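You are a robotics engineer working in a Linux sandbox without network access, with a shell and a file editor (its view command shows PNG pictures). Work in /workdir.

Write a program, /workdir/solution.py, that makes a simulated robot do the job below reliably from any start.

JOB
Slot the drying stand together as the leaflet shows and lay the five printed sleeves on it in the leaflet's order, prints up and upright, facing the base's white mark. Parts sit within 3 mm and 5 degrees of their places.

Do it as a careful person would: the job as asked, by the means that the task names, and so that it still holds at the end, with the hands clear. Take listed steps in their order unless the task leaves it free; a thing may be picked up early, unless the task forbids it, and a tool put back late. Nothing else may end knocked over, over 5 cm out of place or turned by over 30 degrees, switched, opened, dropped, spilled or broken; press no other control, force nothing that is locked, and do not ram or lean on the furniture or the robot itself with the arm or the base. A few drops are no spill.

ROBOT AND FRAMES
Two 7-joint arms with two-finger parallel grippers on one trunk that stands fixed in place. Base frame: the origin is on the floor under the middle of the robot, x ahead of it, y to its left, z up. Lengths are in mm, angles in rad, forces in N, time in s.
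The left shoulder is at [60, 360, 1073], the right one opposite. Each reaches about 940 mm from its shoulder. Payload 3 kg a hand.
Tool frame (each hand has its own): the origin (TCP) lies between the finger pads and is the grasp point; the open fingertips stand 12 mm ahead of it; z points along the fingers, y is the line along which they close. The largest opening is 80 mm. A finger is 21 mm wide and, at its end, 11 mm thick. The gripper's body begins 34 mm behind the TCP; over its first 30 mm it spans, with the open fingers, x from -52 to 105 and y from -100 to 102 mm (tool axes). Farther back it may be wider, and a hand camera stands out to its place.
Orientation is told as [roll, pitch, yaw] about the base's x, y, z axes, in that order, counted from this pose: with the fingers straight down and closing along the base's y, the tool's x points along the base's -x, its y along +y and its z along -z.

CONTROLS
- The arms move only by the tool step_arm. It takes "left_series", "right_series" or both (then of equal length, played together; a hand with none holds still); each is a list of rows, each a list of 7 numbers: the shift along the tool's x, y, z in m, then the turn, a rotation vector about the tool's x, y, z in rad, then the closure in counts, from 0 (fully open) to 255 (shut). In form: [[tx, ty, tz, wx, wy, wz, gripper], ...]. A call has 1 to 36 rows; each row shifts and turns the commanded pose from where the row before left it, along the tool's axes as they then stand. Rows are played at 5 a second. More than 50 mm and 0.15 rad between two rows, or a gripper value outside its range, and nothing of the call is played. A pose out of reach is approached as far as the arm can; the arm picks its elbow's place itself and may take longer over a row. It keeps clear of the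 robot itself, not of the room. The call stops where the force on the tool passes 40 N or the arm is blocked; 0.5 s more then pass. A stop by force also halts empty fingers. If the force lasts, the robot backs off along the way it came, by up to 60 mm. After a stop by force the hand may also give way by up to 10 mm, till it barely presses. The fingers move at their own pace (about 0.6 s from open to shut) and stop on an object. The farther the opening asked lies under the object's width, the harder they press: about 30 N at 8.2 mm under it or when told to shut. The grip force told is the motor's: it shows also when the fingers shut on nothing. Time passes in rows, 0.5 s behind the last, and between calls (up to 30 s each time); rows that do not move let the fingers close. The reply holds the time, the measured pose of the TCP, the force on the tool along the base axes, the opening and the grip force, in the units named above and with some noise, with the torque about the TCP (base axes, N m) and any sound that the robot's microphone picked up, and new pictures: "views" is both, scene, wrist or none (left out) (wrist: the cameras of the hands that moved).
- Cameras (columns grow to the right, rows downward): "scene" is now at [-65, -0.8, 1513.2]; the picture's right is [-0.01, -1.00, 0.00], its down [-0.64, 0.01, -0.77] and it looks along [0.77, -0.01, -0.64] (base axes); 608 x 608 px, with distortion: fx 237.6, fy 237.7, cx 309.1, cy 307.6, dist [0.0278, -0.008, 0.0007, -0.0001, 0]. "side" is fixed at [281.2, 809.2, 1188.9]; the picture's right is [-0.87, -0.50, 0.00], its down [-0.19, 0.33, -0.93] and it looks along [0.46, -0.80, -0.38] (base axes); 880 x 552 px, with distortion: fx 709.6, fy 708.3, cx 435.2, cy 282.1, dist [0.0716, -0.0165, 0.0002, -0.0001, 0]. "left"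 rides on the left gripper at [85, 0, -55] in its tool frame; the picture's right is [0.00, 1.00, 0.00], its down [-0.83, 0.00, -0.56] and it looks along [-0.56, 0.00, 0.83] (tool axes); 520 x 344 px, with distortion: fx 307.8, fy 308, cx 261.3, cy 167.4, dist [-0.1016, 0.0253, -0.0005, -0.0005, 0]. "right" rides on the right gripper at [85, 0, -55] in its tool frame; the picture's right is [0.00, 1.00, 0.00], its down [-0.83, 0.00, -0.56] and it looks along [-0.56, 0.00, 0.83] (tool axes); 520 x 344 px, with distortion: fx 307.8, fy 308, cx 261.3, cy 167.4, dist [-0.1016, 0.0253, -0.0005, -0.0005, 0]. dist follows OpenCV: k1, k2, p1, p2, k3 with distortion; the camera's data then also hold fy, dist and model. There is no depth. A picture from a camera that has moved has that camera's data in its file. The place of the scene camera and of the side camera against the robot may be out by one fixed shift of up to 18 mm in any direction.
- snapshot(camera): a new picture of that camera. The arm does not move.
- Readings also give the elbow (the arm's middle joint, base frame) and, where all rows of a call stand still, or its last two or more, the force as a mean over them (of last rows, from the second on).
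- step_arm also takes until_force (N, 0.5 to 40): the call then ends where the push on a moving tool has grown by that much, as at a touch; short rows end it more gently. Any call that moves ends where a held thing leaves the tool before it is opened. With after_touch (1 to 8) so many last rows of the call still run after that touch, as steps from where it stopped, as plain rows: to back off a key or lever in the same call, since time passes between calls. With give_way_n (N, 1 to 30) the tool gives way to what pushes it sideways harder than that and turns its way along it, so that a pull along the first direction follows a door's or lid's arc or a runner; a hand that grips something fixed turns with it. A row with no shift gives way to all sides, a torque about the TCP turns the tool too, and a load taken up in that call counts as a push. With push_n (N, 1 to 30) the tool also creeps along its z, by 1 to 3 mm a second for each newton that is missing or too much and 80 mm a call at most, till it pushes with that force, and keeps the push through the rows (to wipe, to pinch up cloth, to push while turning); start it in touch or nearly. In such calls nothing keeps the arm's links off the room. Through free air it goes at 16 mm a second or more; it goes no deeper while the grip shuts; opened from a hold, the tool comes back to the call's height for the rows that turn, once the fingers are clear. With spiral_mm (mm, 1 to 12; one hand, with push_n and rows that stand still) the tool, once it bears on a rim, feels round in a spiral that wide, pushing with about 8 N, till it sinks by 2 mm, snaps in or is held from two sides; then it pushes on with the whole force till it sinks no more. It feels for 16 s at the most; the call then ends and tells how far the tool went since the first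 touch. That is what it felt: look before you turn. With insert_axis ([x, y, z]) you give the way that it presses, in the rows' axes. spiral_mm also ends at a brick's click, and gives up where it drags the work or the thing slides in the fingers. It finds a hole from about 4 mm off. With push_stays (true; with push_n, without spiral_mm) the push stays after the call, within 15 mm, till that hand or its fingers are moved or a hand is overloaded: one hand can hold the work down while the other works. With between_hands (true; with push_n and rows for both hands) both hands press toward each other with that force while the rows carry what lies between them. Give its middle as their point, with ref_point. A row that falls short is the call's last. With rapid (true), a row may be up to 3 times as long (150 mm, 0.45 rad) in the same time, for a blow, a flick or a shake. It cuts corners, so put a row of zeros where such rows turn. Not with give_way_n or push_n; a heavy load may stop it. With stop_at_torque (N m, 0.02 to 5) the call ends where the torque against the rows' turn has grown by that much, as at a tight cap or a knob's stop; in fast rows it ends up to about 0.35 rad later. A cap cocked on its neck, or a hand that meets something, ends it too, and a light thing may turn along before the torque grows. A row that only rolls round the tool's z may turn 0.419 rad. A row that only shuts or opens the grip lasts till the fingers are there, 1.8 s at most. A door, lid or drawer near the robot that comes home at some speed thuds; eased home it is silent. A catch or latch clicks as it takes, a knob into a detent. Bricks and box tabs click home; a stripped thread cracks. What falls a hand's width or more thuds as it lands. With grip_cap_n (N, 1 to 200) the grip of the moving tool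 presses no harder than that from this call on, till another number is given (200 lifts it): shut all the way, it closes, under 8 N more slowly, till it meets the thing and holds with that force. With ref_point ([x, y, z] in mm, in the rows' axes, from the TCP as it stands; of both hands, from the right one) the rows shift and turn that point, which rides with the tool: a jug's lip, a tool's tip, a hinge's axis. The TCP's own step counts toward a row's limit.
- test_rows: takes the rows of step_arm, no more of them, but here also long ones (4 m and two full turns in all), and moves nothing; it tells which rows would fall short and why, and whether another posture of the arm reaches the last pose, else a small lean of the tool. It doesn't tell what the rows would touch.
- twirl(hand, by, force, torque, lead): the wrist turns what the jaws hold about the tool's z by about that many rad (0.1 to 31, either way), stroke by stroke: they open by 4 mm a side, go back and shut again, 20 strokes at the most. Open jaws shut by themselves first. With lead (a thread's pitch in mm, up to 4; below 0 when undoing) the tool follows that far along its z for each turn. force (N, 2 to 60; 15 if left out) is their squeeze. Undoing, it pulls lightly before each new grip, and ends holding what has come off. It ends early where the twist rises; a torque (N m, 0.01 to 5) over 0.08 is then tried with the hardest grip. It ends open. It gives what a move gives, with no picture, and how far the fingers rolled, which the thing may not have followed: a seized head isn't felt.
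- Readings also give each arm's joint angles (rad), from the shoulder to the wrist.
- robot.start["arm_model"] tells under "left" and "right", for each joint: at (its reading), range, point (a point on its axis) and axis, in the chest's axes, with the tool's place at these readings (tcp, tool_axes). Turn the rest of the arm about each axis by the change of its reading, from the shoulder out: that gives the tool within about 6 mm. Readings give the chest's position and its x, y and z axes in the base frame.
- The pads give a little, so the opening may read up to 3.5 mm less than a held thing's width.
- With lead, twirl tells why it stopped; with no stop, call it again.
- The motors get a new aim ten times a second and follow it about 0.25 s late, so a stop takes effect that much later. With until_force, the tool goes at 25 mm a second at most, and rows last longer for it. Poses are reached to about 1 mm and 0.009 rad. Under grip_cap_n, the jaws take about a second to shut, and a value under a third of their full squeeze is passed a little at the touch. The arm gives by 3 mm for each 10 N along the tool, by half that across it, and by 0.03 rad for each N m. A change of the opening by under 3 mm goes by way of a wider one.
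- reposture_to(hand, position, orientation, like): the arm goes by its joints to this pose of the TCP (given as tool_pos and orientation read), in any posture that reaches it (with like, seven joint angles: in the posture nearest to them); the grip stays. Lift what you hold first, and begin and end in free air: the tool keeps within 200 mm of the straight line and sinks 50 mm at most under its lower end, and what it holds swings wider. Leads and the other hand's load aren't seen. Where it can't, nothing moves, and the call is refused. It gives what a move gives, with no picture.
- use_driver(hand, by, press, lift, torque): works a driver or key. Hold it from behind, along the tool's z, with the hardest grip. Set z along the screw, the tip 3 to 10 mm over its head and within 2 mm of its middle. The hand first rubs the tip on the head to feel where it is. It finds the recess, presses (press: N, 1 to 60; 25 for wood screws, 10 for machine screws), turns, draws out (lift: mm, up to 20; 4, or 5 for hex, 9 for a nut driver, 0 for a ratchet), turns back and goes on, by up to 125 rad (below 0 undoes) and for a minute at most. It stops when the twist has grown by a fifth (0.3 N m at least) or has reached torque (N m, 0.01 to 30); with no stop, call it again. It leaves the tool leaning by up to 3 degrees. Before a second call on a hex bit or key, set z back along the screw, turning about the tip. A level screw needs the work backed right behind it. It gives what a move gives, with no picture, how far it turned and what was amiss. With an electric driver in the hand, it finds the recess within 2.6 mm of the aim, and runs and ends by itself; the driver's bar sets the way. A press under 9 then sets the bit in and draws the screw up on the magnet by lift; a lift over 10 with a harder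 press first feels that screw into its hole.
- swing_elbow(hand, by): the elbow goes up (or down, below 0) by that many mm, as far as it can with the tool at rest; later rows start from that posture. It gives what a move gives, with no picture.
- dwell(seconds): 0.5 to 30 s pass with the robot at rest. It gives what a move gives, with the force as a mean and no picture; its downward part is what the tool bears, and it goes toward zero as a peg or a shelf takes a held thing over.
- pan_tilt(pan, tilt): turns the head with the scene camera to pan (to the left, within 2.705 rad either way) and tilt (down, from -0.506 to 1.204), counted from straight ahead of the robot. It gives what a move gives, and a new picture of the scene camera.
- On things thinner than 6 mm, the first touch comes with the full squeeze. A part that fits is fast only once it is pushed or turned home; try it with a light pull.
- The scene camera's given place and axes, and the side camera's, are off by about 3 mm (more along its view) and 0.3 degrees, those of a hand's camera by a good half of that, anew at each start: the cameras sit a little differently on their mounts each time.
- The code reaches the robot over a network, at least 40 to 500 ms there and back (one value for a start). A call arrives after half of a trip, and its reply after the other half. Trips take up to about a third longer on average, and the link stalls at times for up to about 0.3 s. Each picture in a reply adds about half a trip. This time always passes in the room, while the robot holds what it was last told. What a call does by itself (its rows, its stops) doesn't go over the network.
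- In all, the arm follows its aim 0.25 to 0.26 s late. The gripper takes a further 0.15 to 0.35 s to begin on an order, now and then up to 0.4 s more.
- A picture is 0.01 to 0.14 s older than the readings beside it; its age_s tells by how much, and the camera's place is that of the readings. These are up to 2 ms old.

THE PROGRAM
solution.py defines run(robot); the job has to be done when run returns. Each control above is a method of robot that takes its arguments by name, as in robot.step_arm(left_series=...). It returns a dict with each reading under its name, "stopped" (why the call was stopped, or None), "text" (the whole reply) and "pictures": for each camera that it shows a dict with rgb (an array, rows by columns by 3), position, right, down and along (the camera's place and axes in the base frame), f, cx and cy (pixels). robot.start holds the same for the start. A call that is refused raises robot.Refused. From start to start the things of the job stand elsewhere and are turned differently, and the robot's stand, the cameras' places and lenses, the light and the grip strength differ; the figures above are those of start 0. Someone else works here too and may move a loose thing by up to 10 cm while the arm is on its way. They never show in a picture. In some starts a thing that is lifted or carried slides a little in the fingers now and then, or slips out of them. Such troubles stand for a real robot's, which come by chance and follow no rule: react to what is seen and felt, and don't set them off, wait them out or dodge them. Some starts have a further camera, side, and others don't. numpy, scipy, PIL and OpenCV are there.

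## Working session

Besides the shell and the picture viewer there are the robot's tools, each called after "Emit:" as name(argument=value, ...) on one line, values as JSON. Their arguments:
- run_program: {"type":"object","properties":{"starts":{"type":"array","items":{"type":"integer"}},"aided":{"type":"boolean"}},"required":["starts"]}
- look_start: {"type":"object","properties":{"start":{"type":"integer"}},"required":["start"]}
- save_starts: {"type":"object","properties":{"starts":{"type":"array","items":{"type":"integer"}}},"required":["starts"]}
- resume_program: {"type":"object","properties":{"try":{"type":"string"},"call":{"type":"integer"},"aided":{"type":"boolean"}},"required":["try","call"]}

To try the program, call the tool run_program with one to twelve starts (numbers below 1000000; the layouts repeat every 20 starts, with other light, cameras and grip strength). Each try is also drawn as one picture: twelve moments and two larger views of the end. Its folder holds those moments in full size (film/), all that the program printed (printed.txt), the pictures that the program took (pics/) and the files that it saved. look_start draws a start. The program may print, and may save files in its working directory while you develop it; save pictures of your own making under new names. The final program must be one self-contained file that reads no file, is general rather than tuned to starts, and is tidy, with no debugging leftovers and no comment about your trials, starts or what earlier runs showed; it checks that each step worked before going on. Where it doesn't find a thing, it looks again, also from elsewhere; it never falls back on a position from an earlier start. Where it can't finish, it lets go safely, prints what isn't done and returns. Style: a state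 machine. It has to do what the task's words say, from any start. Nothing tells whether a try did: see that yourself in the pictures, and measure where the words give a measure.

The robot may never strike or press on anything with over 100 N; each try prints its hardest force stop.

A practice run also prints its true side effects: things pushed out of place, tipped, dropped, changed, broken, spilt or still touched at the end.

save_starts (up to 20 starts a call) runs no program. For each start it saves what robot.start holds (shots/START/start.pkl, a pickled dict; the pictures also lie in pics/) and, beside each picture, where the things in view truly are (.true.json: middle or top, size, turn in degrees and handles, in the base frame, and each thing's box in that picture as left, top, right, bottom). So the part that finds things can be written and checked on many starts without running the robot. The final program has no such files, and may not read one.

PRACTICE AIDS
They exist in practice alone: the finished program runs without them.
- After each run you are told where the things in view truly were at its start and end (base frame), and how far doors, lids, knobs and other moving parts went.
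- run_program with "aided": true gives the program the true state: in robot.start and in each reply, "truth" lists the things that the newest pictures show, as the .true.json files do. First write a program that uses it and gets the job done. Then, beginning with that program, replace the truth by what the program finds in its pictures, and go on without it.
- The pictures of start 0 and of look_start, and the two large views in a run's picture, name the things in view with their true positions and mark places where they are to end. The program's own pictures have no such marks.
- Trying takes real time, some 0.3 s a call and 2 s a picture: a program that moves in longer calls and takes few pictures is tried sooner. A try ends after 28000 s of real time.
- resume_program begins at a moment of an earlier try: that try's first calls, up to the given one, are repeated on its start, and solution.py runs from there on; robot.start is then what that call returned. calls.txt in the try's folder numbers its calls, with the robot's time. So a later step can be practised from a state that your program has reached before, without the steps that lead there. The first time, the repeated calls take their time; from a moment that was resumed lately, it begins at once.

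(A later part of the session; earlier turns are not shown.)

```bash
cd /workdir; cat src/g_plan.py
```

```text
# ---------------------------------------------------------------------------- planning

# A grip: the tool's pose in the part's frame before and after the fingers shut, the part's width between them,
# their opening on the way in, and how far they reach over the part.
Grip = namedtuple("Grip", "cost tool held span width overlap")
# A plan: the goal is the part's pose in the base's frame.  With no place, the part is held out for the other hand.
Plan = namedtuple("Plan", "hand grip place goal")
Shove = namedtuple("Shove", "hand part tool way")
HALF_TURN = turn("z", np.pi)
LAYING_TILT = np.radians(8)
HOVER = 30.0


class Place:
    """Where a part belongs: its possible poses in the base's frame, and how far it sinks in on its way there."""

    def __init__(self, name, poses, depth):
        self.name, self.poses, self.depth = name, poses, depth
        self.shape, self.part = SLATS.get(name, SLEEVE), None

    def nearest_pose(self, base, part):
        return min((base.pose @ goal for goal in self.poses), key=lambda goal: apart(goal, part.pose)[1])

    def miss(self, base, part):
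        """How far a part is off this place, along and about its own axes."""
        middle = shift(*part.shape.middle)
        return to_twist(inverse(self.nearest_pose(base, part) @ middle) @ part.pose @ middle)

    def takes(self, base, part):
        miss = self.miss(base, part)
        return part.name == self.name and np.linalg.norm(miss[:3]) < 2.4 and np.linalg.norm(miss[3:]) < 0.07


def slat_places():
    steps = (("bearer", [shift(0, y, -TAB_DEPTH) for y in SLOTS], TAB_DEPTH),
             ("rail", [shift(x, 0, 8) @ turn("z", np.pi / 2) for x in (-70, 70)], 28.0),
             ("guard", [shift(x, 0, 8) @ turn("z", np.pi / 2) for x in (-133, 133)], 28.0))
    return [Place(name, [spot] if name == "rail" else [spot, spot @ HALF_TURN], depth)
            for name, spots, depth in steps for spot in spots]


def sleeve_places(order):
    return [Place(name, [shift(0, valley, 8 + VALLEY_HEIGHT) @ turn("x", SLOPE) @ shift(y=SLEEVE.high[1])], 22.0)
            for name, valley in zip(order, VALLEYS)]


def let_go_pose(goal, shape):
    """Where a part is let go.  A sleeve is held a little flatter than its slope, which keeps the palm off the stand."""
    if shape is not SLEEVE:
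        return goal
    edge = shift(y=SLEEVE.high[1])
    return goal @ shift(y=0.7) @ edge @ turn("x", -LAYING_TILT) @ inverse(edge)


def grip_sites(part, edgewise):
    """Yields where the fingers can take a part: a frame on its surface, the width and height of what comes
    between them, and the depths that the TCP may go to."""
    shape = part.shape
    if shape is SLEEVE:
        for x in (0, 16, -15, 31, -30, 46, -45):
            yield shift(x, 0, 3), 44.0, 3.0, (-1.5, -4, -7.5)
    elif edgewise:
        face = np.sign(part.pose[2, 1])
        for x in (72, -78, 126, -126, 22, -28) if shape is RAIL else (48, -48, 80, -80, 115, -115):
            bottom, top = shape.section(x, 16)
            frame = shift(x, face * SLAT_THICKNESS / 2, (bottom + top) / 2) @ turn("x", -face * np.pi / 2)
            yield frame, top - bottom, SLAT_THICKNESS, (0, -4.5, -7)
    else:
        for x in VALLEYS[:-1] - 17 if shape is RAIL else range(-45, 46, 15):
            yield shift(x, 0, shape.section(x, 16)[1]), SLAT_THICKNESS, 24.0, (10, 7, 4, 0)


def grips(part, edgewise=False, askew=True):
    """The ways to take a part: a slat by its faces or edgewise, a sleeve by its long edges."""
    found = []
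    for site, span, height, depths in grip_sites(part, edgewise):
        rights_it = span < height
        upright = np.degrees(np.arctan2(-(part.pose @ site)[2, 1], (part.pose @ site)[2, 2]))
        limit = (40 if rights_it else 16) * askew
        rolls = np.unique(4 * np.round(np.clip([0, -8, 8, upright / 2, upright], -limit, limit) / 4))
        for depth, tilt, roll, flip in itertools.product(depths, (0, -7, 7, -14, 14, -21, 21), rolls, (0, np.pi)):
            sine, cosine = np.sin(np.radians(abs(roll))), np.cos(np.radians(roll))
            overlap = 12 + depth - (0 if rights_it else span / 2 * sine)
            stance = turn("y", np.radians(tilt)) @ turn("z", flip) @ FINGERS_DOWN
            tool = site @ shift(z=-depth) @ turn("x", np.radians(roll)) @ stance
            # A sleeve is best taken with a ring of its print under the hand's camera.
            off_centre = abs(site[0, 3] - (16 if part.shape is SLEEVE and tool[0, 0] > 0 else 0))
            if overlap > 3 and (part.pose @ tool)[2, 2] < -0.45:
                found.append(Grip(0.4 * off_centre + abs(tilt) + (1.5 if rights_it else 3) * abs(roll) - 2 * depth, tool,
                                  site @ shift(z=-depth) @ stance if rights_it else tool, span,
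                                  span * cosine + height * sine + (6 if rights_it else 9), overlap))
    return found


def fits_in(bench, hand, tool, width, part):
    """Whether the hand has room at a pose, where only its fingers may touch the part or the table."""
    solids = gripper(tool, width)
    lowest = [solid.points[:, 2].min() - bench.table for solid in solids]
    return (min(lowest[:2]) > -2 and min(lowest[2:]) > 22 and gap(solids[2:], [part]) > 2
            and gap(solids, bench.besides(part)) > 1.2 and bench.roomy(hand, tool, tool[:3, 3]))


def strain(hand, tools):
    """A cost for poses near the limits of the arm; infinite beyond them."""
    slack = min(hand.slack(raised(tool, by)) for tool in tools for by in (0, 110))
    spins = [abs(hand.attitude(tool)[0] + hand.side * np.pi / 4) for tool in tools]
    return 0.3 * max(30 - slack, 0) + sum(spins) if slack > 0 else np.inf


def takings(bench, hand, part, choice, vary):
    """Yields the grips with which a hand can get at a part, the best first; vary shuffles that order somewhat."""
    costs = np.array([grip.cost + strain(hand, [part.pose @ grip.tool]) for grip in choice])
    for index in np.argsort(costs + vary * np.random.rand(len(costs)))[:np.isfinite(costs).sum()]:
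        if fits_in(bench, hand, part.pose @ choice[index].tool, choice[index].width, part):
            yield choice[index]


def deliveries(bench, hand, part, place, giver=(), vary=0):
    """Yields the plans by which a hand takes a part to a place; giver: the solids of a hand that holds it out."""
    rests = [bench.base.pose @ let_go_pose(goal, part.shape) for goal in place.poses]
    choice = [grip for grip in grips(part, askew=not giver) if any(hand.slack(rest @ grip.held) > 0 for rest in rests)]
    for grip in takings(bench, hand, part, choice, vary):
        if gap(gripper(part.pose @ grip.tool, grip.width), giver) > 8:
            for cost, index in sorted((strain(hand, [rest @ grip.held]), index) for index, rest in enumerate(rests)):
                solids = gripper(rests[index] @ grip.held, grip.span + 9)
                if np.isfinite(cost) and gap(solids, bench.besides(part)) > 1.2:
                    yield Plan(hand, grip, place, place.poses[index])


def passes(bench, hand, part, places, vary=0):
    """Yields the plans by which a hand takes a slat that lies flat and holds it out for the other hand."""
    for grip in itertools.islice(takings(bench, hand, part, grips(part, edgewise=True), vary), 12):
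        for lean in (45, 60):
            frame = bench.level(bench.base.middle, 175) @ turn("x", -hand.side * np.radians(lean))
            turned = max((frame @ turn("z", spin) @ FINGERS_DOWN @ inverse(grip.held) for spin in (0, np.pi)),
                         key=lambda place: place[2, 2])
            offer = pose(turned[:3, :3], frame[:3, 3]) @ shift(*-part.shape.middle)
            giver, before = gripper(offer @ grip.held, grip.width), part.pose
            part.pose = offer
            works = hand.slack(offer @ grip.held) > 0 and any(
                next(deliveries(bench, bench.other(hand), part, place, giver), None) for place in places)
            part.pose = before
            if works:
                yield Plan(hand, grip, None, inverse(bench.base.pose) @ offer)


def routes(bench, part, places, vary):
    """Yields the plans that bring a part to one of these places, the handiest first."""
    giver = next((hand for hand in bench.hands if hand.load is part), None)
    hands = [bench.other(giver)] if giver else bench.nearest_first(part.middle)
    solids = gripper(giver.tool, giver.opening + 9) if giver else []
    for hand in hands:
        for place in sorted(places, key=lambda place: -np.linalg.norm(
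                place.nearest_pose(bench.base, part)[:3, 3] - hand.shoulder)):
            yield from itertools.islice(deliveries(bench, hand, part, place, solids, vary), 8)
    if part.name in SLATS and not giver:
        for hand in hands:
            yield from itertools.islice(passes(bench, hand, part, places, vary), 8)


def first_in_reach(bench, part, plans):
    """The first of these plans that the arm confirms it can follow."""
    for plan in plans:
        ends = part.pose @ plan.grip.tool, bench.base.pose @ let_go_pose(plan.goal, part.shape) @ plan.grip.held
        bench.park(bench.other(plan.hand))
        if plan.hand.can_follow([raised(tool, by) for tool in ends for by in (110, 0, 110)]):
            debug.say("plan", part.name, plan.hand.name, "pass" if plan.place is None else "", "grip", plan.grip.tool[:3, 3].round(1), plan.grip.tool[:3, :3][:, [0, 2]].T.round(2).tolist(), round(plan.grip.width), "slack", [round(plan.hand.slack(t)) for t in ends])  # dbg
            return plan
    return None


def plan_watch(bench, hand, tools):
    """Poses from which the other hand sees this one's part well while it works at the given poses, the best first."""
    watcher, options = bench.other(hand), []
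    target = raised(tools[0] @ hand.hold, 20) @ shift(*hand.load.shape.middle)
    enough = (0, 0.1, 0.75) if hand.load.shape is SLEEVE else (0, 0.5, 0)
    busy = np.vstack([hand.balls(tool) for tool in tools])
    for azimuth, elevation, distance in itertools.product(np.radians(range(-180, 180, 15)), (32, 42, 55), (260, 310, 380)):
        tool = vantage(target[:3, 3], azimuth, np.radians(elevation), distance)
        if bench.roomy(watcher, tool, target[:3, 3]) and ball_gap(watcher.balls(tool), busy) > 45:
            squareness = np.minimum(np.abs((tool @ CAMERA)[:3, 2] @ tools[0][:3, :3]), enough).sum()
            options.append((distance / 400 - 3 * squareness + apart(tool, watcher.home)[0] / 500, tool))
    return [tool for _, tool in sorted(options, key=lambda option: option[0])]


def plan_shove(bench, part, way):
    """How shut fingers best press on a part to drag it by a horizontal way, or None."""
    options = []
    for hand, x, lean, spin in itertools.product(bench.hands, (0, -50, 50), (0, 15, 30), range(0, 360, 30)):
        spot = apply(part.pose, part.shape.middle + [x, 0, 0])
        column = spot + np.outer(np.arange(0, 40, 0.5), UP)
        tip = shift(*column[np.argmax(part.distance(column) > 0)]) @ turn("z", hand.bearing(spot))
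        tool = tip @ turn("y", -np.radians(lean)) @ turn("z", np.radians(spin)) @ FINGERS_DOWN @ shift(z=-12)
        options.append((abs(x) + lean + strain(hand, [tool, shift(*way) @ tool]), Shove(hand, part, tool, way)))
    for cost, shove in sorted(options, key=lambda option: option[0]):
        tools = [shift(*way * share) @ shove.tool for share in (0, 0.5, 1)]
        if np.isfinite(cost) and all(fits_in(bench, shove.hand, raised(tool, 3), 0, part) for tool in tools):
            bench.park(bench.other(shove.hand))
            if shove.hand.can_follow([raised(tools[0], 110), *tools]):
                return shove
    return None


def plan_clearing(bench, part, places, vary):
    """A shove that brings a part to where a hand can take it, or first gets another part out of its way."""
    start, along = part.pose, unit(part.pose[:3, 0] * [1, 1, 0])
    ways = [length * way for way in (along, -along, np.cross(along, UP), -np.cross(along, UP)) for length in (30, 50, 70, 95)]
    for way in sorted(ways, key=lambda way: np.linalg.norm(way) + 0.3 * way[0] + vary * np.random.rand()):
        swept = [part.at(shift(*way * share + 1.5 * UP) @ start) for share in (0.33, 0.67, 1)]
        struck = [thing for thing in bench.besides(part) if gap(swept, [thing]) < -0.4]
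        if any(thing not in bench.loose or thing.shape is not SLEEVE for thing in struck):
            continue
        # The part is tried out at its new place, with what lies in its way moved along.
        for body in [part] + struck:
            body.pose = shift(*way) @ body.pose
        choice = grips(part, askew=False) + (grips(part, edgewise=True, askew=False) if part.name in SLATS else [])
        works = (any(next(takings(bench, hand, part, choice, 0), None) for hand in bench.hands)
                 and next(routes(bench, part, places, 0), None))
        for body in [part] + struck:
            body.pose = shift(*-way) @ body.pose
        shove = works and plan_shove(bench, max([part] + struck, key=lambda body: body.middle @ way), way)
        if shove:
            return shove
    return None


def needed_draw(hand, base, places):
    """How far the stand has to come toward the robot for a hand to reach one of these places with ease."""
    def in_reach(place, draw):
        rests = [Body(place.name, place.shape, shift(-draw) @ base @ goal) for goal in place.poses]
        return any(hand.slack(rest.pose @ grip.held) > 12 for rest in rests for grip in grips(rest, askew=False)
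                   if grip.cost < 15 or place.shape is SLEEVE)

    return next((draw for draw in range(0, 120, 10) if any(in_reach(place, draw) for place in places)), 0)


def plan_draw(bench, way):
    """The hand, the seated slat and the grip by which the stand is pulled along a way without turning, or None."""
    options = []
    for hand, part in itertools.product(bench.hands, [part for part in bench.fixed if part.name in SLATS]):
        for grip in itertools.islice(takings(bench, hand, part, grips(part, askew=False), 0), 4):
            tool = part.pose @ grip.tool
            lever = abs(np.cross(unit(way), tool[:3, 3] - bench.base.middle)[2])
            options.append((lever + grip.cost + strain(hand, [tool, shift(*way) @ tool]), hand, part, grip))
    cost, *best = min(options, key=lambda option: option[0], default=[np.inf])
    return best if np.isfinite(cost) else None
```

```bash
cd /workdir; cat src/h_job.py; cat src/z_debug.py
```

```text
# ---------------------------------------------------------------------------- the job

State = Enum("State", "SURVEY CALIBRATE READ CHOOSE FIND PLAN DRAW SHOVE PICK CARRY ALIGN SEAT CHECK REVIEW RECOVER LEAVE DONE")
HEAD_LOOKS = ((0.0, 0.75), (0.3, 0.8), (-0.3, 0.8), (0.0, 0.55), (0.0, 1.0))
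PATIENCE = 12


class Job:
    """Each state is a method that does its step, checks it and returns the next state."""

    def __init__(self, robot):
        self.bench = Bench(robot)
        self.places = []
        self.part = self.route = self.push = None
        self.origin = None    # where the part in hand was picked up
        self.lost = None      # a part whose pose is not known any more, and the spots where it may be
        self.drawn = 0.0      # how far the stand has been drawn toward the robot
        self.to_draw = 0.0    # how far it is to be drawn next

    def run(self):
        state = State.SURVEY
        while state is not State.DONE:
            debug.state(self, state)  # dbg
            try:
                state = getattr(self, state.name.lower())()
            except (Setback, self.bench.robot.Refused) as setback:
                print(f"{state.name.lower()}: {setback}")
                debug.say("SETBACK", setback)  # dbg
                self.bench.setbacks += 1
                state = State.DONE if state is State.LEAVE else State.RECOVER if self.bench.setbacks < PATIENCE else State.LEAVE
        missing = [place.name for place in self.places if place.part is None] if self.places else ["everything"]
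        print("not done: " + ", ".join(missing) if missing else "all done")

    @property
    def step(self):
        """The empty places of the leaflet's first unfinished step."""
        empty = [place for place in self.places if place.part is None]
        return [place for place in empty if place.name == empty[0].name]

    @property
    def goal(self):
        """Where the part is to be let go."""
        return self.bench.base.pose @ let_go_pose(self.route.goal, self.part.shape)

    def tool_over_goal(self, height):
        return raised(self.goal, height) @ inverse(self.route.hand.hold)

    def lose(self, part, *spots):
        self.bench.loose.remove(part)
        self.lost = part, spots or [part.middle]

    def survey(self):
        for pan, tilt in HEAD_LOOKS:
            view = self.bench.overview(pan, tilt)
            if self.bench.spot_base(view) and self.bench.spot_leaflet(view):
                return State.READ if self.places else State.CALIBRATE
        raise Setback("the base and the leaflet are not to be seen")

    def calibrate(self):
        if not self.bench.calibrate():
            raise Setback("the hands' views of the base do not agree")
        return State.READ

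    def read(self):
        order = self.bench.read_leaflet()
        if not order:
            raise Setback("the leaflet cannot be read")
        self.places, self.bench.setbacks = slat_places() + sleeve_places(order), 0
        return State.CHOOSE

    def choose(self):
        """Ticks off what sits in its place and turns to the next step."""
        bench = self.bench
        for place, part in itertools.product(self.step, list(bench.loose)):
            if place.takes(bench.base, part):
                part.pose, place.part, self.bench.setbacks = place.nearest_pose(bench.base, part), part, 0
                bench.loose.remove(part)
                bench.fixed.append(part)
                if part.name in SLATS and self.step and self.step[0].shape is SLEEVE:
                    self.to_draw = -self.drawn
                return State.CHOOSE
        if self.to_draw:
            return State.DRAW
        if not self.step:
            return State.REVIEW
        return State.PLAN if not self.lost and self.waiting() else State.FIND

    def waiting(self):
        return [part for part in self.bench.loose if part.name == self.step[0].name]

    def find(self):
        bench, name = self.bench, self.step[0].name
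        if self.lost:
            part, spots = self.lost
            if any(bench.seek(part, spot) for spot in spots):
                self.lost = None
                return State.CHOOSE
        for spot in bench.hints(name, bench.overview(*HEAD_LOOKS[self.bench.setbacks % len(HEAD_LOOKS)])):
            found = bench.inspect(name, spot)
            middle = np.mean([part.middle for part in found] or [spot], axis=0)
            if np.linalg.norm(middle - spot) > 50:
                bench.inspect(name, middle)
            if self.waiting():
                self.lost = None
                return State.CHOOSE
        raise Setback(f"no {name} is to be seen")

    def plan(self):
        bench, vary = self.bench, 8 * self.bench.setbacks
        part = self.part = min(self.waiting(), key=lambda part: np.linalg.norm(part.middle - bench.base.middle))
        miss = self.step[0].miss(bench.base, part)
        if part.shape is SLEEVE and np.linalg.norm(miss[1:3]) < 2 and np.linalg.norm(miss[3:]) < 0.07:
            self.push = plan_shove(bench, part, -miss[0] * unit(part.pose[:3, 0] * [1, 1, 0]))
            if self.push and self.bench.setbacks < 4:
                return State.SHOVE
        route = first_in_reach(bench, part, routes(bench, part, self.step, vary))
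        if route:
            self.route = route
            return State.PICK
        if all(hand.load is None for hand in bench.hands):
            self.to_draw = needed_draw(bench.nearest_first(part.middle)[0], bench.base.pose, self.step)
            if self.to_draw:
                return State.DRAW
            self.push = plan_clearing(bench, part, self.step, vary)
            if self.push:
                return State.SHOVE
        raise Setback(f"the {part.name} cannot be taken to its place")

    def draw(self):
        """Pulls the stand by one of its slats: nearer if a place is out of reach, and back when the slats are in."""
        bench, way = self.bench, np.array([-self.to_draw, 0.0, 0.0])
        option = plan_draw(bench, way)
        if option is None:
            self.to_draw = 0.0
            raise Setback("the stand cannot be drawn")
        hand, part, grip = option
        debug.say("draw", self.to_draw, hand.name, part.name, debug.ps(part.pose), grip.tool[:3, 3])  # dbg
        hand.width = grip.width
        bench.travel(hand, part.pose @ grip.tool @ shift(z=-80))
        if not bench.follow_stand([bench.look(hand)]):
            raise Setback("the stand is not to be made out")
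        hand.close_in(part, grip)
        hand.jaws(0)
        self.drawn, self.to_draw = self.drawn + self.to_draw, 0.0
        bench.move_stand(shift(*way) @ bench.base.pose)
        hand.move(shift(*way) @ hand.aim, stride=5)
        hand.jaws(grip.width + 4)
        hand.move(hand.aim @ shift(z=-30), stride=10)
        if not bench.follow_stand(bench.views_of(bench.base.middle, 2)):
            raise Setback("the stand is not to be made out")
        return State.CHOOSE

    def shove(self):
        hand, part, tool, way = self.push
        debug.say("shove", hand.name, part.name, way.round(1), debug.ps(tool))  # dbg
        hand.width = 0
        self.bench.setbacks += 1
        self.bench.travel(hand, raised(tool, 25))
        self.lose(part, part.middle + way)
        if not hand.feel(raised(tool, -12), 3):
            raise Setback(f"the {part.name} is not under the fingers")
        hand.play(hand.path([shift(*way) @ hand.aim], 6), push_n=4, insert_axis=list(-hand.aim[2, :3]))
        hand.move(raised(hand.aim, 30), stride=10)
        part.pose = shift(*way) @ part.pose
        return State.FIND if self.bench.setbacks < PATIENCE else State.LEAVE

    def pick(self):
        bench, part, (hand, grip, _, _) = self.bench, self.part, self.route
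        giver = bench.other(hand) if bench.other(hand).load is part else None
        hand.width = grip.width
        if giver:
            bench.park(hand)
            hand.move(part.pose @ grip.tool @ shift(z=-140))
        bench.travel(hand, part.pose @ grip.tool @ shift(z=-60))
        view = bench.look(hand)
        found, share = best_fit([view], part, [part.pose], [1, 1, 0.5, 0.01, 0.003, 0.01], bench.besides(part), (4, 3, 2))
        debug.say("pick", part.name, debug.ps(found.pose), round(share, 2))  # dbg
        debug.show("pick", [view], [found], bench.besides(part))  # dbg
        if share < 0.5:
            if not giver:
                self.lose(part)
            raise Setback(f"the {part.name} is not where it was")
        part.pose = found.pose
        hand.close_in(part, grip)
        hand.grasp(part, grip)
        if not hand.holding:
            raise Setback(f"the fingers have missed the {part.name}")
        if giver:
            giver.release(giver.opening + 12)
            giver.move(giver.aim @ shift(z=-30), giver.aim @ shift(z=-130), stride=15)
        else:
            self.origin = found.pose
            hand.move(raised(hand.aim, 25), stride=8)
        return State.CARRY

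    def carry(self):
        """Takes the part over its goal, and the other hand to where it can watch."""
        bench, (hand, _, place, _) = self.bench, self.route
        tools = [self.tool_over_goal(height) for height in ((0, 110, place.depth + HOVER) if place else (0,))]
        bench.travel(hand, tools[-1])
        watcher = bench.other(hand)
        watcher.width = 80
        for tool in plan_watch(bench, hand, tools)[self.bench.setbacks:]:
            stations = bench.route(watcher, tool)
            if not bench.crowded(watcher, stations) and watcher.can_follow(stations):
                watcher.fly(stations)
                return State.ALIGN
        raise Setback("the other hand finds no place to watch from")

    def align(self):
        bench, part, hand = self.bench, self.part, self.route.hand
        views = [bench.look(bench.other(hand)), bench.look(hand)]
        debug.dump("align", views, part=part)  # dbg
        if not hand.holding or not bench.measure_hold(hand, views):
            raise Setback(f"the {part.name} is not to be made out in the fingers")
        if self.route.place is None:
            debug.show("offer", views, [part], bench.besides(part))  # dbg
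            return State.PLAN
        before = bench.base.pose
        if not bench.follow_stand(views):
            raise Setback("the base is not to be made out")
        debug.show("align", views, [part, bench.base], bench.besides(part))  # dbg
        return State.SEAT if apart(before, bench.base.pose)[0] < 8 else State.CARRY

    def seat(self):
        part, (hand, grip, place, _) = self.part, self.route
        if hand.feel(self.tool_over_goal(place.depth + 4), 5, stride=5):
            raise Setback(f"the {part.name} has met something above its place")
        hand.settle(self.tool_over_goal(place.depth + 3), within=0.8)
        debug.say("over", debug.tw(inverse(self.goal) @ part.pose))  # dbg
        hand.feel(self.tool_over_goal(0.3 if part.shape is SLEEVE else -2.5), 4 if part.shape is SLEEVE else 8)
        debug.say("down", debug.tw(inverse(self.goal) @ part.pose))  # dbg
        if part.pose[2, 3] - self.goal[2, 3] > 3 and part.shape is not SLEEVE and hand.holding:
            hand.play([hand.aim] * 4, push_n=10, spiral_mm=2.5, insert_axis=list(-hand.aim[2, :3]))
            debug.say("spiral", debug.tw(inverse(self.goal) @ part.pose))  # dbg
        if part.pose[2, 3] - self.goal[2, 3] > 3 and hand.holding:
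            raise Setback(f"the {part.name} does not go in")
        hand.release(grip.span + (9 if part.shape is SLEEVE else 6))
        hand.move(hand.aim @ shift(z=-25), stride=10)
        return State.CHECK

    def check(self):
        bench, part, (hand, _, place, goal) = self.bench, self.part, self.route
        hand.width = 80
        hand.move(raised(hand.aim, 85))
        views = [bench.look(bench.other(hand)), bench.look(hand)]
        released, part.pose = part.pose, bench.base.pose @ goal
        bench.follow_stand(views)
        debug.dump("check", views, part=part)  # dbg
        found, share = best_fit(views, part, [bench.base.pose @ goal, released], [3, 3, 3, 0.05, 0.03, 0.03],
                                bench.besides(part), reaches=(5, 4, 3, 2, 2))
        part.pose = found.pose
        debug.say("check", part.name, debug.tw(from_twist(place.miss(bench.base, part))), round(share, 2))  # dbg
        debug.show("check", views, [part, bench.base], bench.things)  # dbg
        if share < 0.6 or not place.takes(bench.base, part):
            self.lose(part)
            raise Setback(f"the {part.name} is not seen to sit in its place")
        return State.CHOOSE

    def review(self):
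        """Looks the finished stand over, and takes up again whatever has come out of its place."""
        bench = self.bench
        views = bench.views_of(bench.level(bench.base.middle, 45)[:3, 3], 3)
        if not bench.follow_stand(views):
            raise Setback("the stand is not to be made out")
        debug.dump("review", views)  # dbg
        for place in self.places:
            part = place.part
            found, share = best_fit(views, part, [part.pose], [2, 2, 2, 0.03, 0.02, 0.02], bench.besides(part))
            debug.say("review", part.name, debug.tw(from_twist(place.miss(bench.base, found))), round(share, 2), round(agreement(views, found, bench.besides(part))[1]))  # dbg
            if gone(views, found, bench.besides(part)) or (share > 0.7 and not place.takes(bench.base, found)):
                bench.fixed.remove(part)
                place.part, self.lost = None, (part, [part.middle])
                raise Setback(f"the {part.name} has come out of its place")
        return State.LEAVE

    def recover(self):
        """Backs the hands away from the work and takes the job up where it can go on."""
        bench, part = self.bench, self.part
        holder = next((hand for hand in bench.hands if hand.holding), None)
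        for hand in bench.hands:
            if hand is not holder:
                if hand.load is not None and holder is None and part in bench.loose:
                    # A fall is noticed a little late, so the part lies rather back along its way.
                    back = (self.origin[:3, 3] if self.origin is not None else part.middle) - part.middle
                    self.lose(part, *[part.middle + unit(back) * min(by, np.linalg.norm(back)) for by in (100, 260, -30)])
                hand.release(min(max(hand.width, hand.opening + 6), 80))
                if apart(hand.tool, hand.home)[0] > 20:
                    hand.move(hand.aim @ shift(z=-35), stride=10)
        if holder is None:
            return State.CHOOSE if self.places else State.SURVEY
        if holder is not self.route.hand:
            self.route = Plan(holder, None, None, inverse(bench.base.pose) @ part.pose)
        else:
            holder.move(raised(holder.aim, 30), stride=10)
        bench.park(bench.other(holder))
        return State.CARRY

    def leave(self):
        """Puts a part that is still held back where it came from, and takes the hands away."""
        for hand in self.bench.hands:
            if hand.holding:
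                tool = self.origin @ inverse(hand.hold)
                self.bench.travel(hand, raised(tool, 30))
                hand.feel(raised(tool, -3), 4)
            hand.release(min(max(hand.width, hand.opening + 6), 80))
        for hand in self.bench.hands:
            self.bench.park(hand)
        return State.DONE


def run(robot):
    debug.begin(robot)  # dbg
    Job(robot).run()


class Debug:
    def __init__(s): s.f = None; s.n = 0; s.last = {}; s.job = None; s.calls = 0
    def begin(s, robot):
        import time
        s.f = open('log.txt', 'w', buffering=1); s.robot = robot; s.t0 = time.time(); s.last = robot.start
        np.set_printoptions(suppress=True, linewidth=250, precision=3, legacy='1.25')
        for name in ('step_arm', 'snapshot', 'test_rows', 'pan_tilt', 'dwell'):
            def wrapped(f=getattr(robot, name), name=name, **k):
                if name == 'step_arm': s.sabotage(k)
                r = f(**k); s.calls += 1
                for h in ('left', 'right'):
                    if h + '_elbow' in r and abs(r[h + '_elbow'][1]) > s.wide + 10: s.wide = abs(r[h + '_elbow'][1]); s.say('  ELBOW', h, r[h + '_elbow'])
                if 'truth' in r and r['truth']: s.note(r['truth'])
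                if name == 'step_arm': s.last = r
                if name == 'test_rows' and 'every row' not in r['text']: s.say('test_rows', r['text'][:200])
                return r
            setattr(robot, name, wrapped)
    true = []; seen = {}; wide = 400; fresh = False; rng = None; DROP = 0.0; dropped = None
    def sabotage(s, k):
        if not s.DROP or s.now is not State.CARRY or not s.fresh: return
        if s.rng is None: s.rng = np.random.default_rng(int(abs(s.robot.start['left_tool_pos'][0] * 10 + s.robot.start['right_force'][0] * 1000))); s.dropped = set(); s.first = s.rng.integers(0, 9)
        hand = s.job.route.hand; rows = k.get(hand.name + '_series'); n = len(s.job.bench.fixed)
        if not rows or len(rows) < 5: return
        s.fresh = False
        if n < s.first or n in s.dropped or (s.dropped and s.rng.random() > s.DROP): return
        s.dropped.add(n); at = int(s.rng.integers(0, len(rows) - 2)); s.say('INJECT', s.job.part.name, at, len(rows))
        rows += [[0.] * 6 + rows[0][6:] for _ in range(6)]
        for row in rows[at:at + 3]: row[6] = max(int((80 - hand.opening - 5) * 255 / 80), 0)
        del rows[at + 7:]
    def dump(s, tag, views, part=None, spot=None):
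        if not s.f: return
        import pickle
        b = s.job.bench; P = lambda bodies: [(x.name, x.pose) for x in bodies]
        pics = [({k: v for k, v in w.picture.items() if k != 'rgb'}, cv2.imencode('.png', np.uint8(w.picture['rgb']))[1], [h.mount for h in b.hands].index(w.mount), P(w.blockers)) for w in views]
        pickle.dump(dict(pics=pics, readings={k: v for k, v in b.hands[0].readings.items() if k != 'pictures'}, base=b.base.pose, leaflet=b.leaflet.pose, fixed=P(b.fixed), loose=P(b.loose),
                         hands=[(h.mount.bias, h.mount.seat, h.hold, h.span, h.width, h.load is not None) for h in b.hands], part=part and (part.name, part.pose), spot=spot, truth=s.true), open(f'd{s.calls:04d}_{tag}.pkl', 'wb'))
    def note(s, truth):
        s.true = truth
        for t in truth:
            old = s.seen.setdefault(t['name'], [])
            if old and s.calls > 40 and min(np.linalg.norm(np.array(t['centre']) - c) for c in old) > 2.5: s.say('  NEW', s.calls, t['name'], t['centre'], t.get('yaw'), t.get('tilt'))
            old.append(np.array(t['centre']))
    def say(s, *a):
        if s.f: print('  ', *a, file=s.f)
        else: print('  ', *a)
    def ps(s, P): return f"({P[0,3]:.1f},{P[1,3]:.1f},{P[2,3]:.1f}|{np.degrees(heading(P)):.1f},{np.degrees(np.arccos(np.clip(P[2,2],-1,1))):.1f})"
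    def tw(s, P): t = to_twist(P); return f"[{t[0]:.2f} {t[1]:.2f} {t[2]:.2f}|{np.degrees(t[3]):.2f} {np.degrees(t[4]):.2f} {np.degrees(t[5]):.2f}]"
    def state(s, job, state):
        import time
        s.job = job; s.now = state
        if state is State.CARRY: s.fresh = True
        print(f"{state.name} {job.step[0].name if job.step else ''} call={s.calls} t={s.last['t']} wall={time.time()-s.t0:.0f}", file=s.f)
    def played(s, hand, poses, options, reply):
        T = hand.tool; e = T[:3, 3] - poses[-1][:3, 3]; r = np.degrees(Rotation.from_matrix(T[:3, :3] @ poses[-1][:3, :3].T).as_rotvec())
        s.say(f"  #{s.calls} {hand.name} n={len(poses)-1} to {poses[-1][:3,3].round(1)} err {e.round(1)} {r.round(2)} F{hand.force} open {hand.opening} g{reply[hand.name+'_gripper_force']}", options or '', reply['stopped'] or '', reply['text'][:330].split('\n')[0] if 'push_n' in options else '', reply.get('sound') or '')
    verbose = False
    def edge(s, edge, scores, poses):
        if s.verbose and len(scores): s.say('edge', edge.round().tolist(), len(scores), round(scores.max(), 2), s.ps(poses[scores.argmax()]))
    def truth(s, tag, body):
        c = body.middle
        near = sorted(s.true, key=lambda t: np.linalg.norm(np.array(t['centre']) - c))[:1]
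        for t in near: s.say('truth', tag, t['name'], t['centre'], t['yaw'], t.get('tilt'), 'mine', c.round(1), s.ps(body.pose))
    def save(s, tag, im):
        s.n += 1
        cv2.imwrite(f'd{s.calls:04d}_{tag}.jpg', im[..., ::-1], [cv2.IMWRITE_JPEG_QUALITY, 88])
    def page(s, page, score, order):
        s.say('page', score, order); s.save('page', cv2.resize(page.clip(0, 255).astype(np.uint8), None, fx=3, fy=3))
    def show(s, tag, views, bodies, others=()):
        ims = []; scale = 1.5
        for view in views:
            im = cv2.resize((255 * (view.rgb / 255) ** 0.8).astype(np.uint8), None, fx=scale, fy=scale, interpolation=cv2.INTER_CUBIC)
            for b in bodies:
                idx, tr = visible_edges(view, b, [o for o in list(bodies) + list(others) if o.shape is not b.shape or apart(o.pose, b.pose)[0] > 8])
                if not len(idx): continue
                px, n = edge_pixels(view, b, idx); off, st = nearest_edges(view, px, n, 2)
                for p, o, q, t in zip(px, off, st, tr):
                    c = (0, 255, 0) if abs(o) < 0.9 and q > view.faint else (255, 0, 0) if q > view.faint else (0, 80, 255)
                    cv2.circle(im, tuple(int(v) for v in np.round(((p + .5) * scale - .5) * 8)), 9 if t > .5 else 4, c, -1, cv2.LINE_AA, 3)
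            ims.append(im[::-1, ::-1] if view.size[0] == 520 else im)
        if ims:
            if len(ims) > 2: ims += [ims[0] * 0] * (len(ims) % 2); s.save(tag, np.vstack([np.hstack(ims[i:i + 2]) for i in range(0, len(ims), 2)]))
            else: s.save(tag, np.hstack(ims))


debug = Debug()
```

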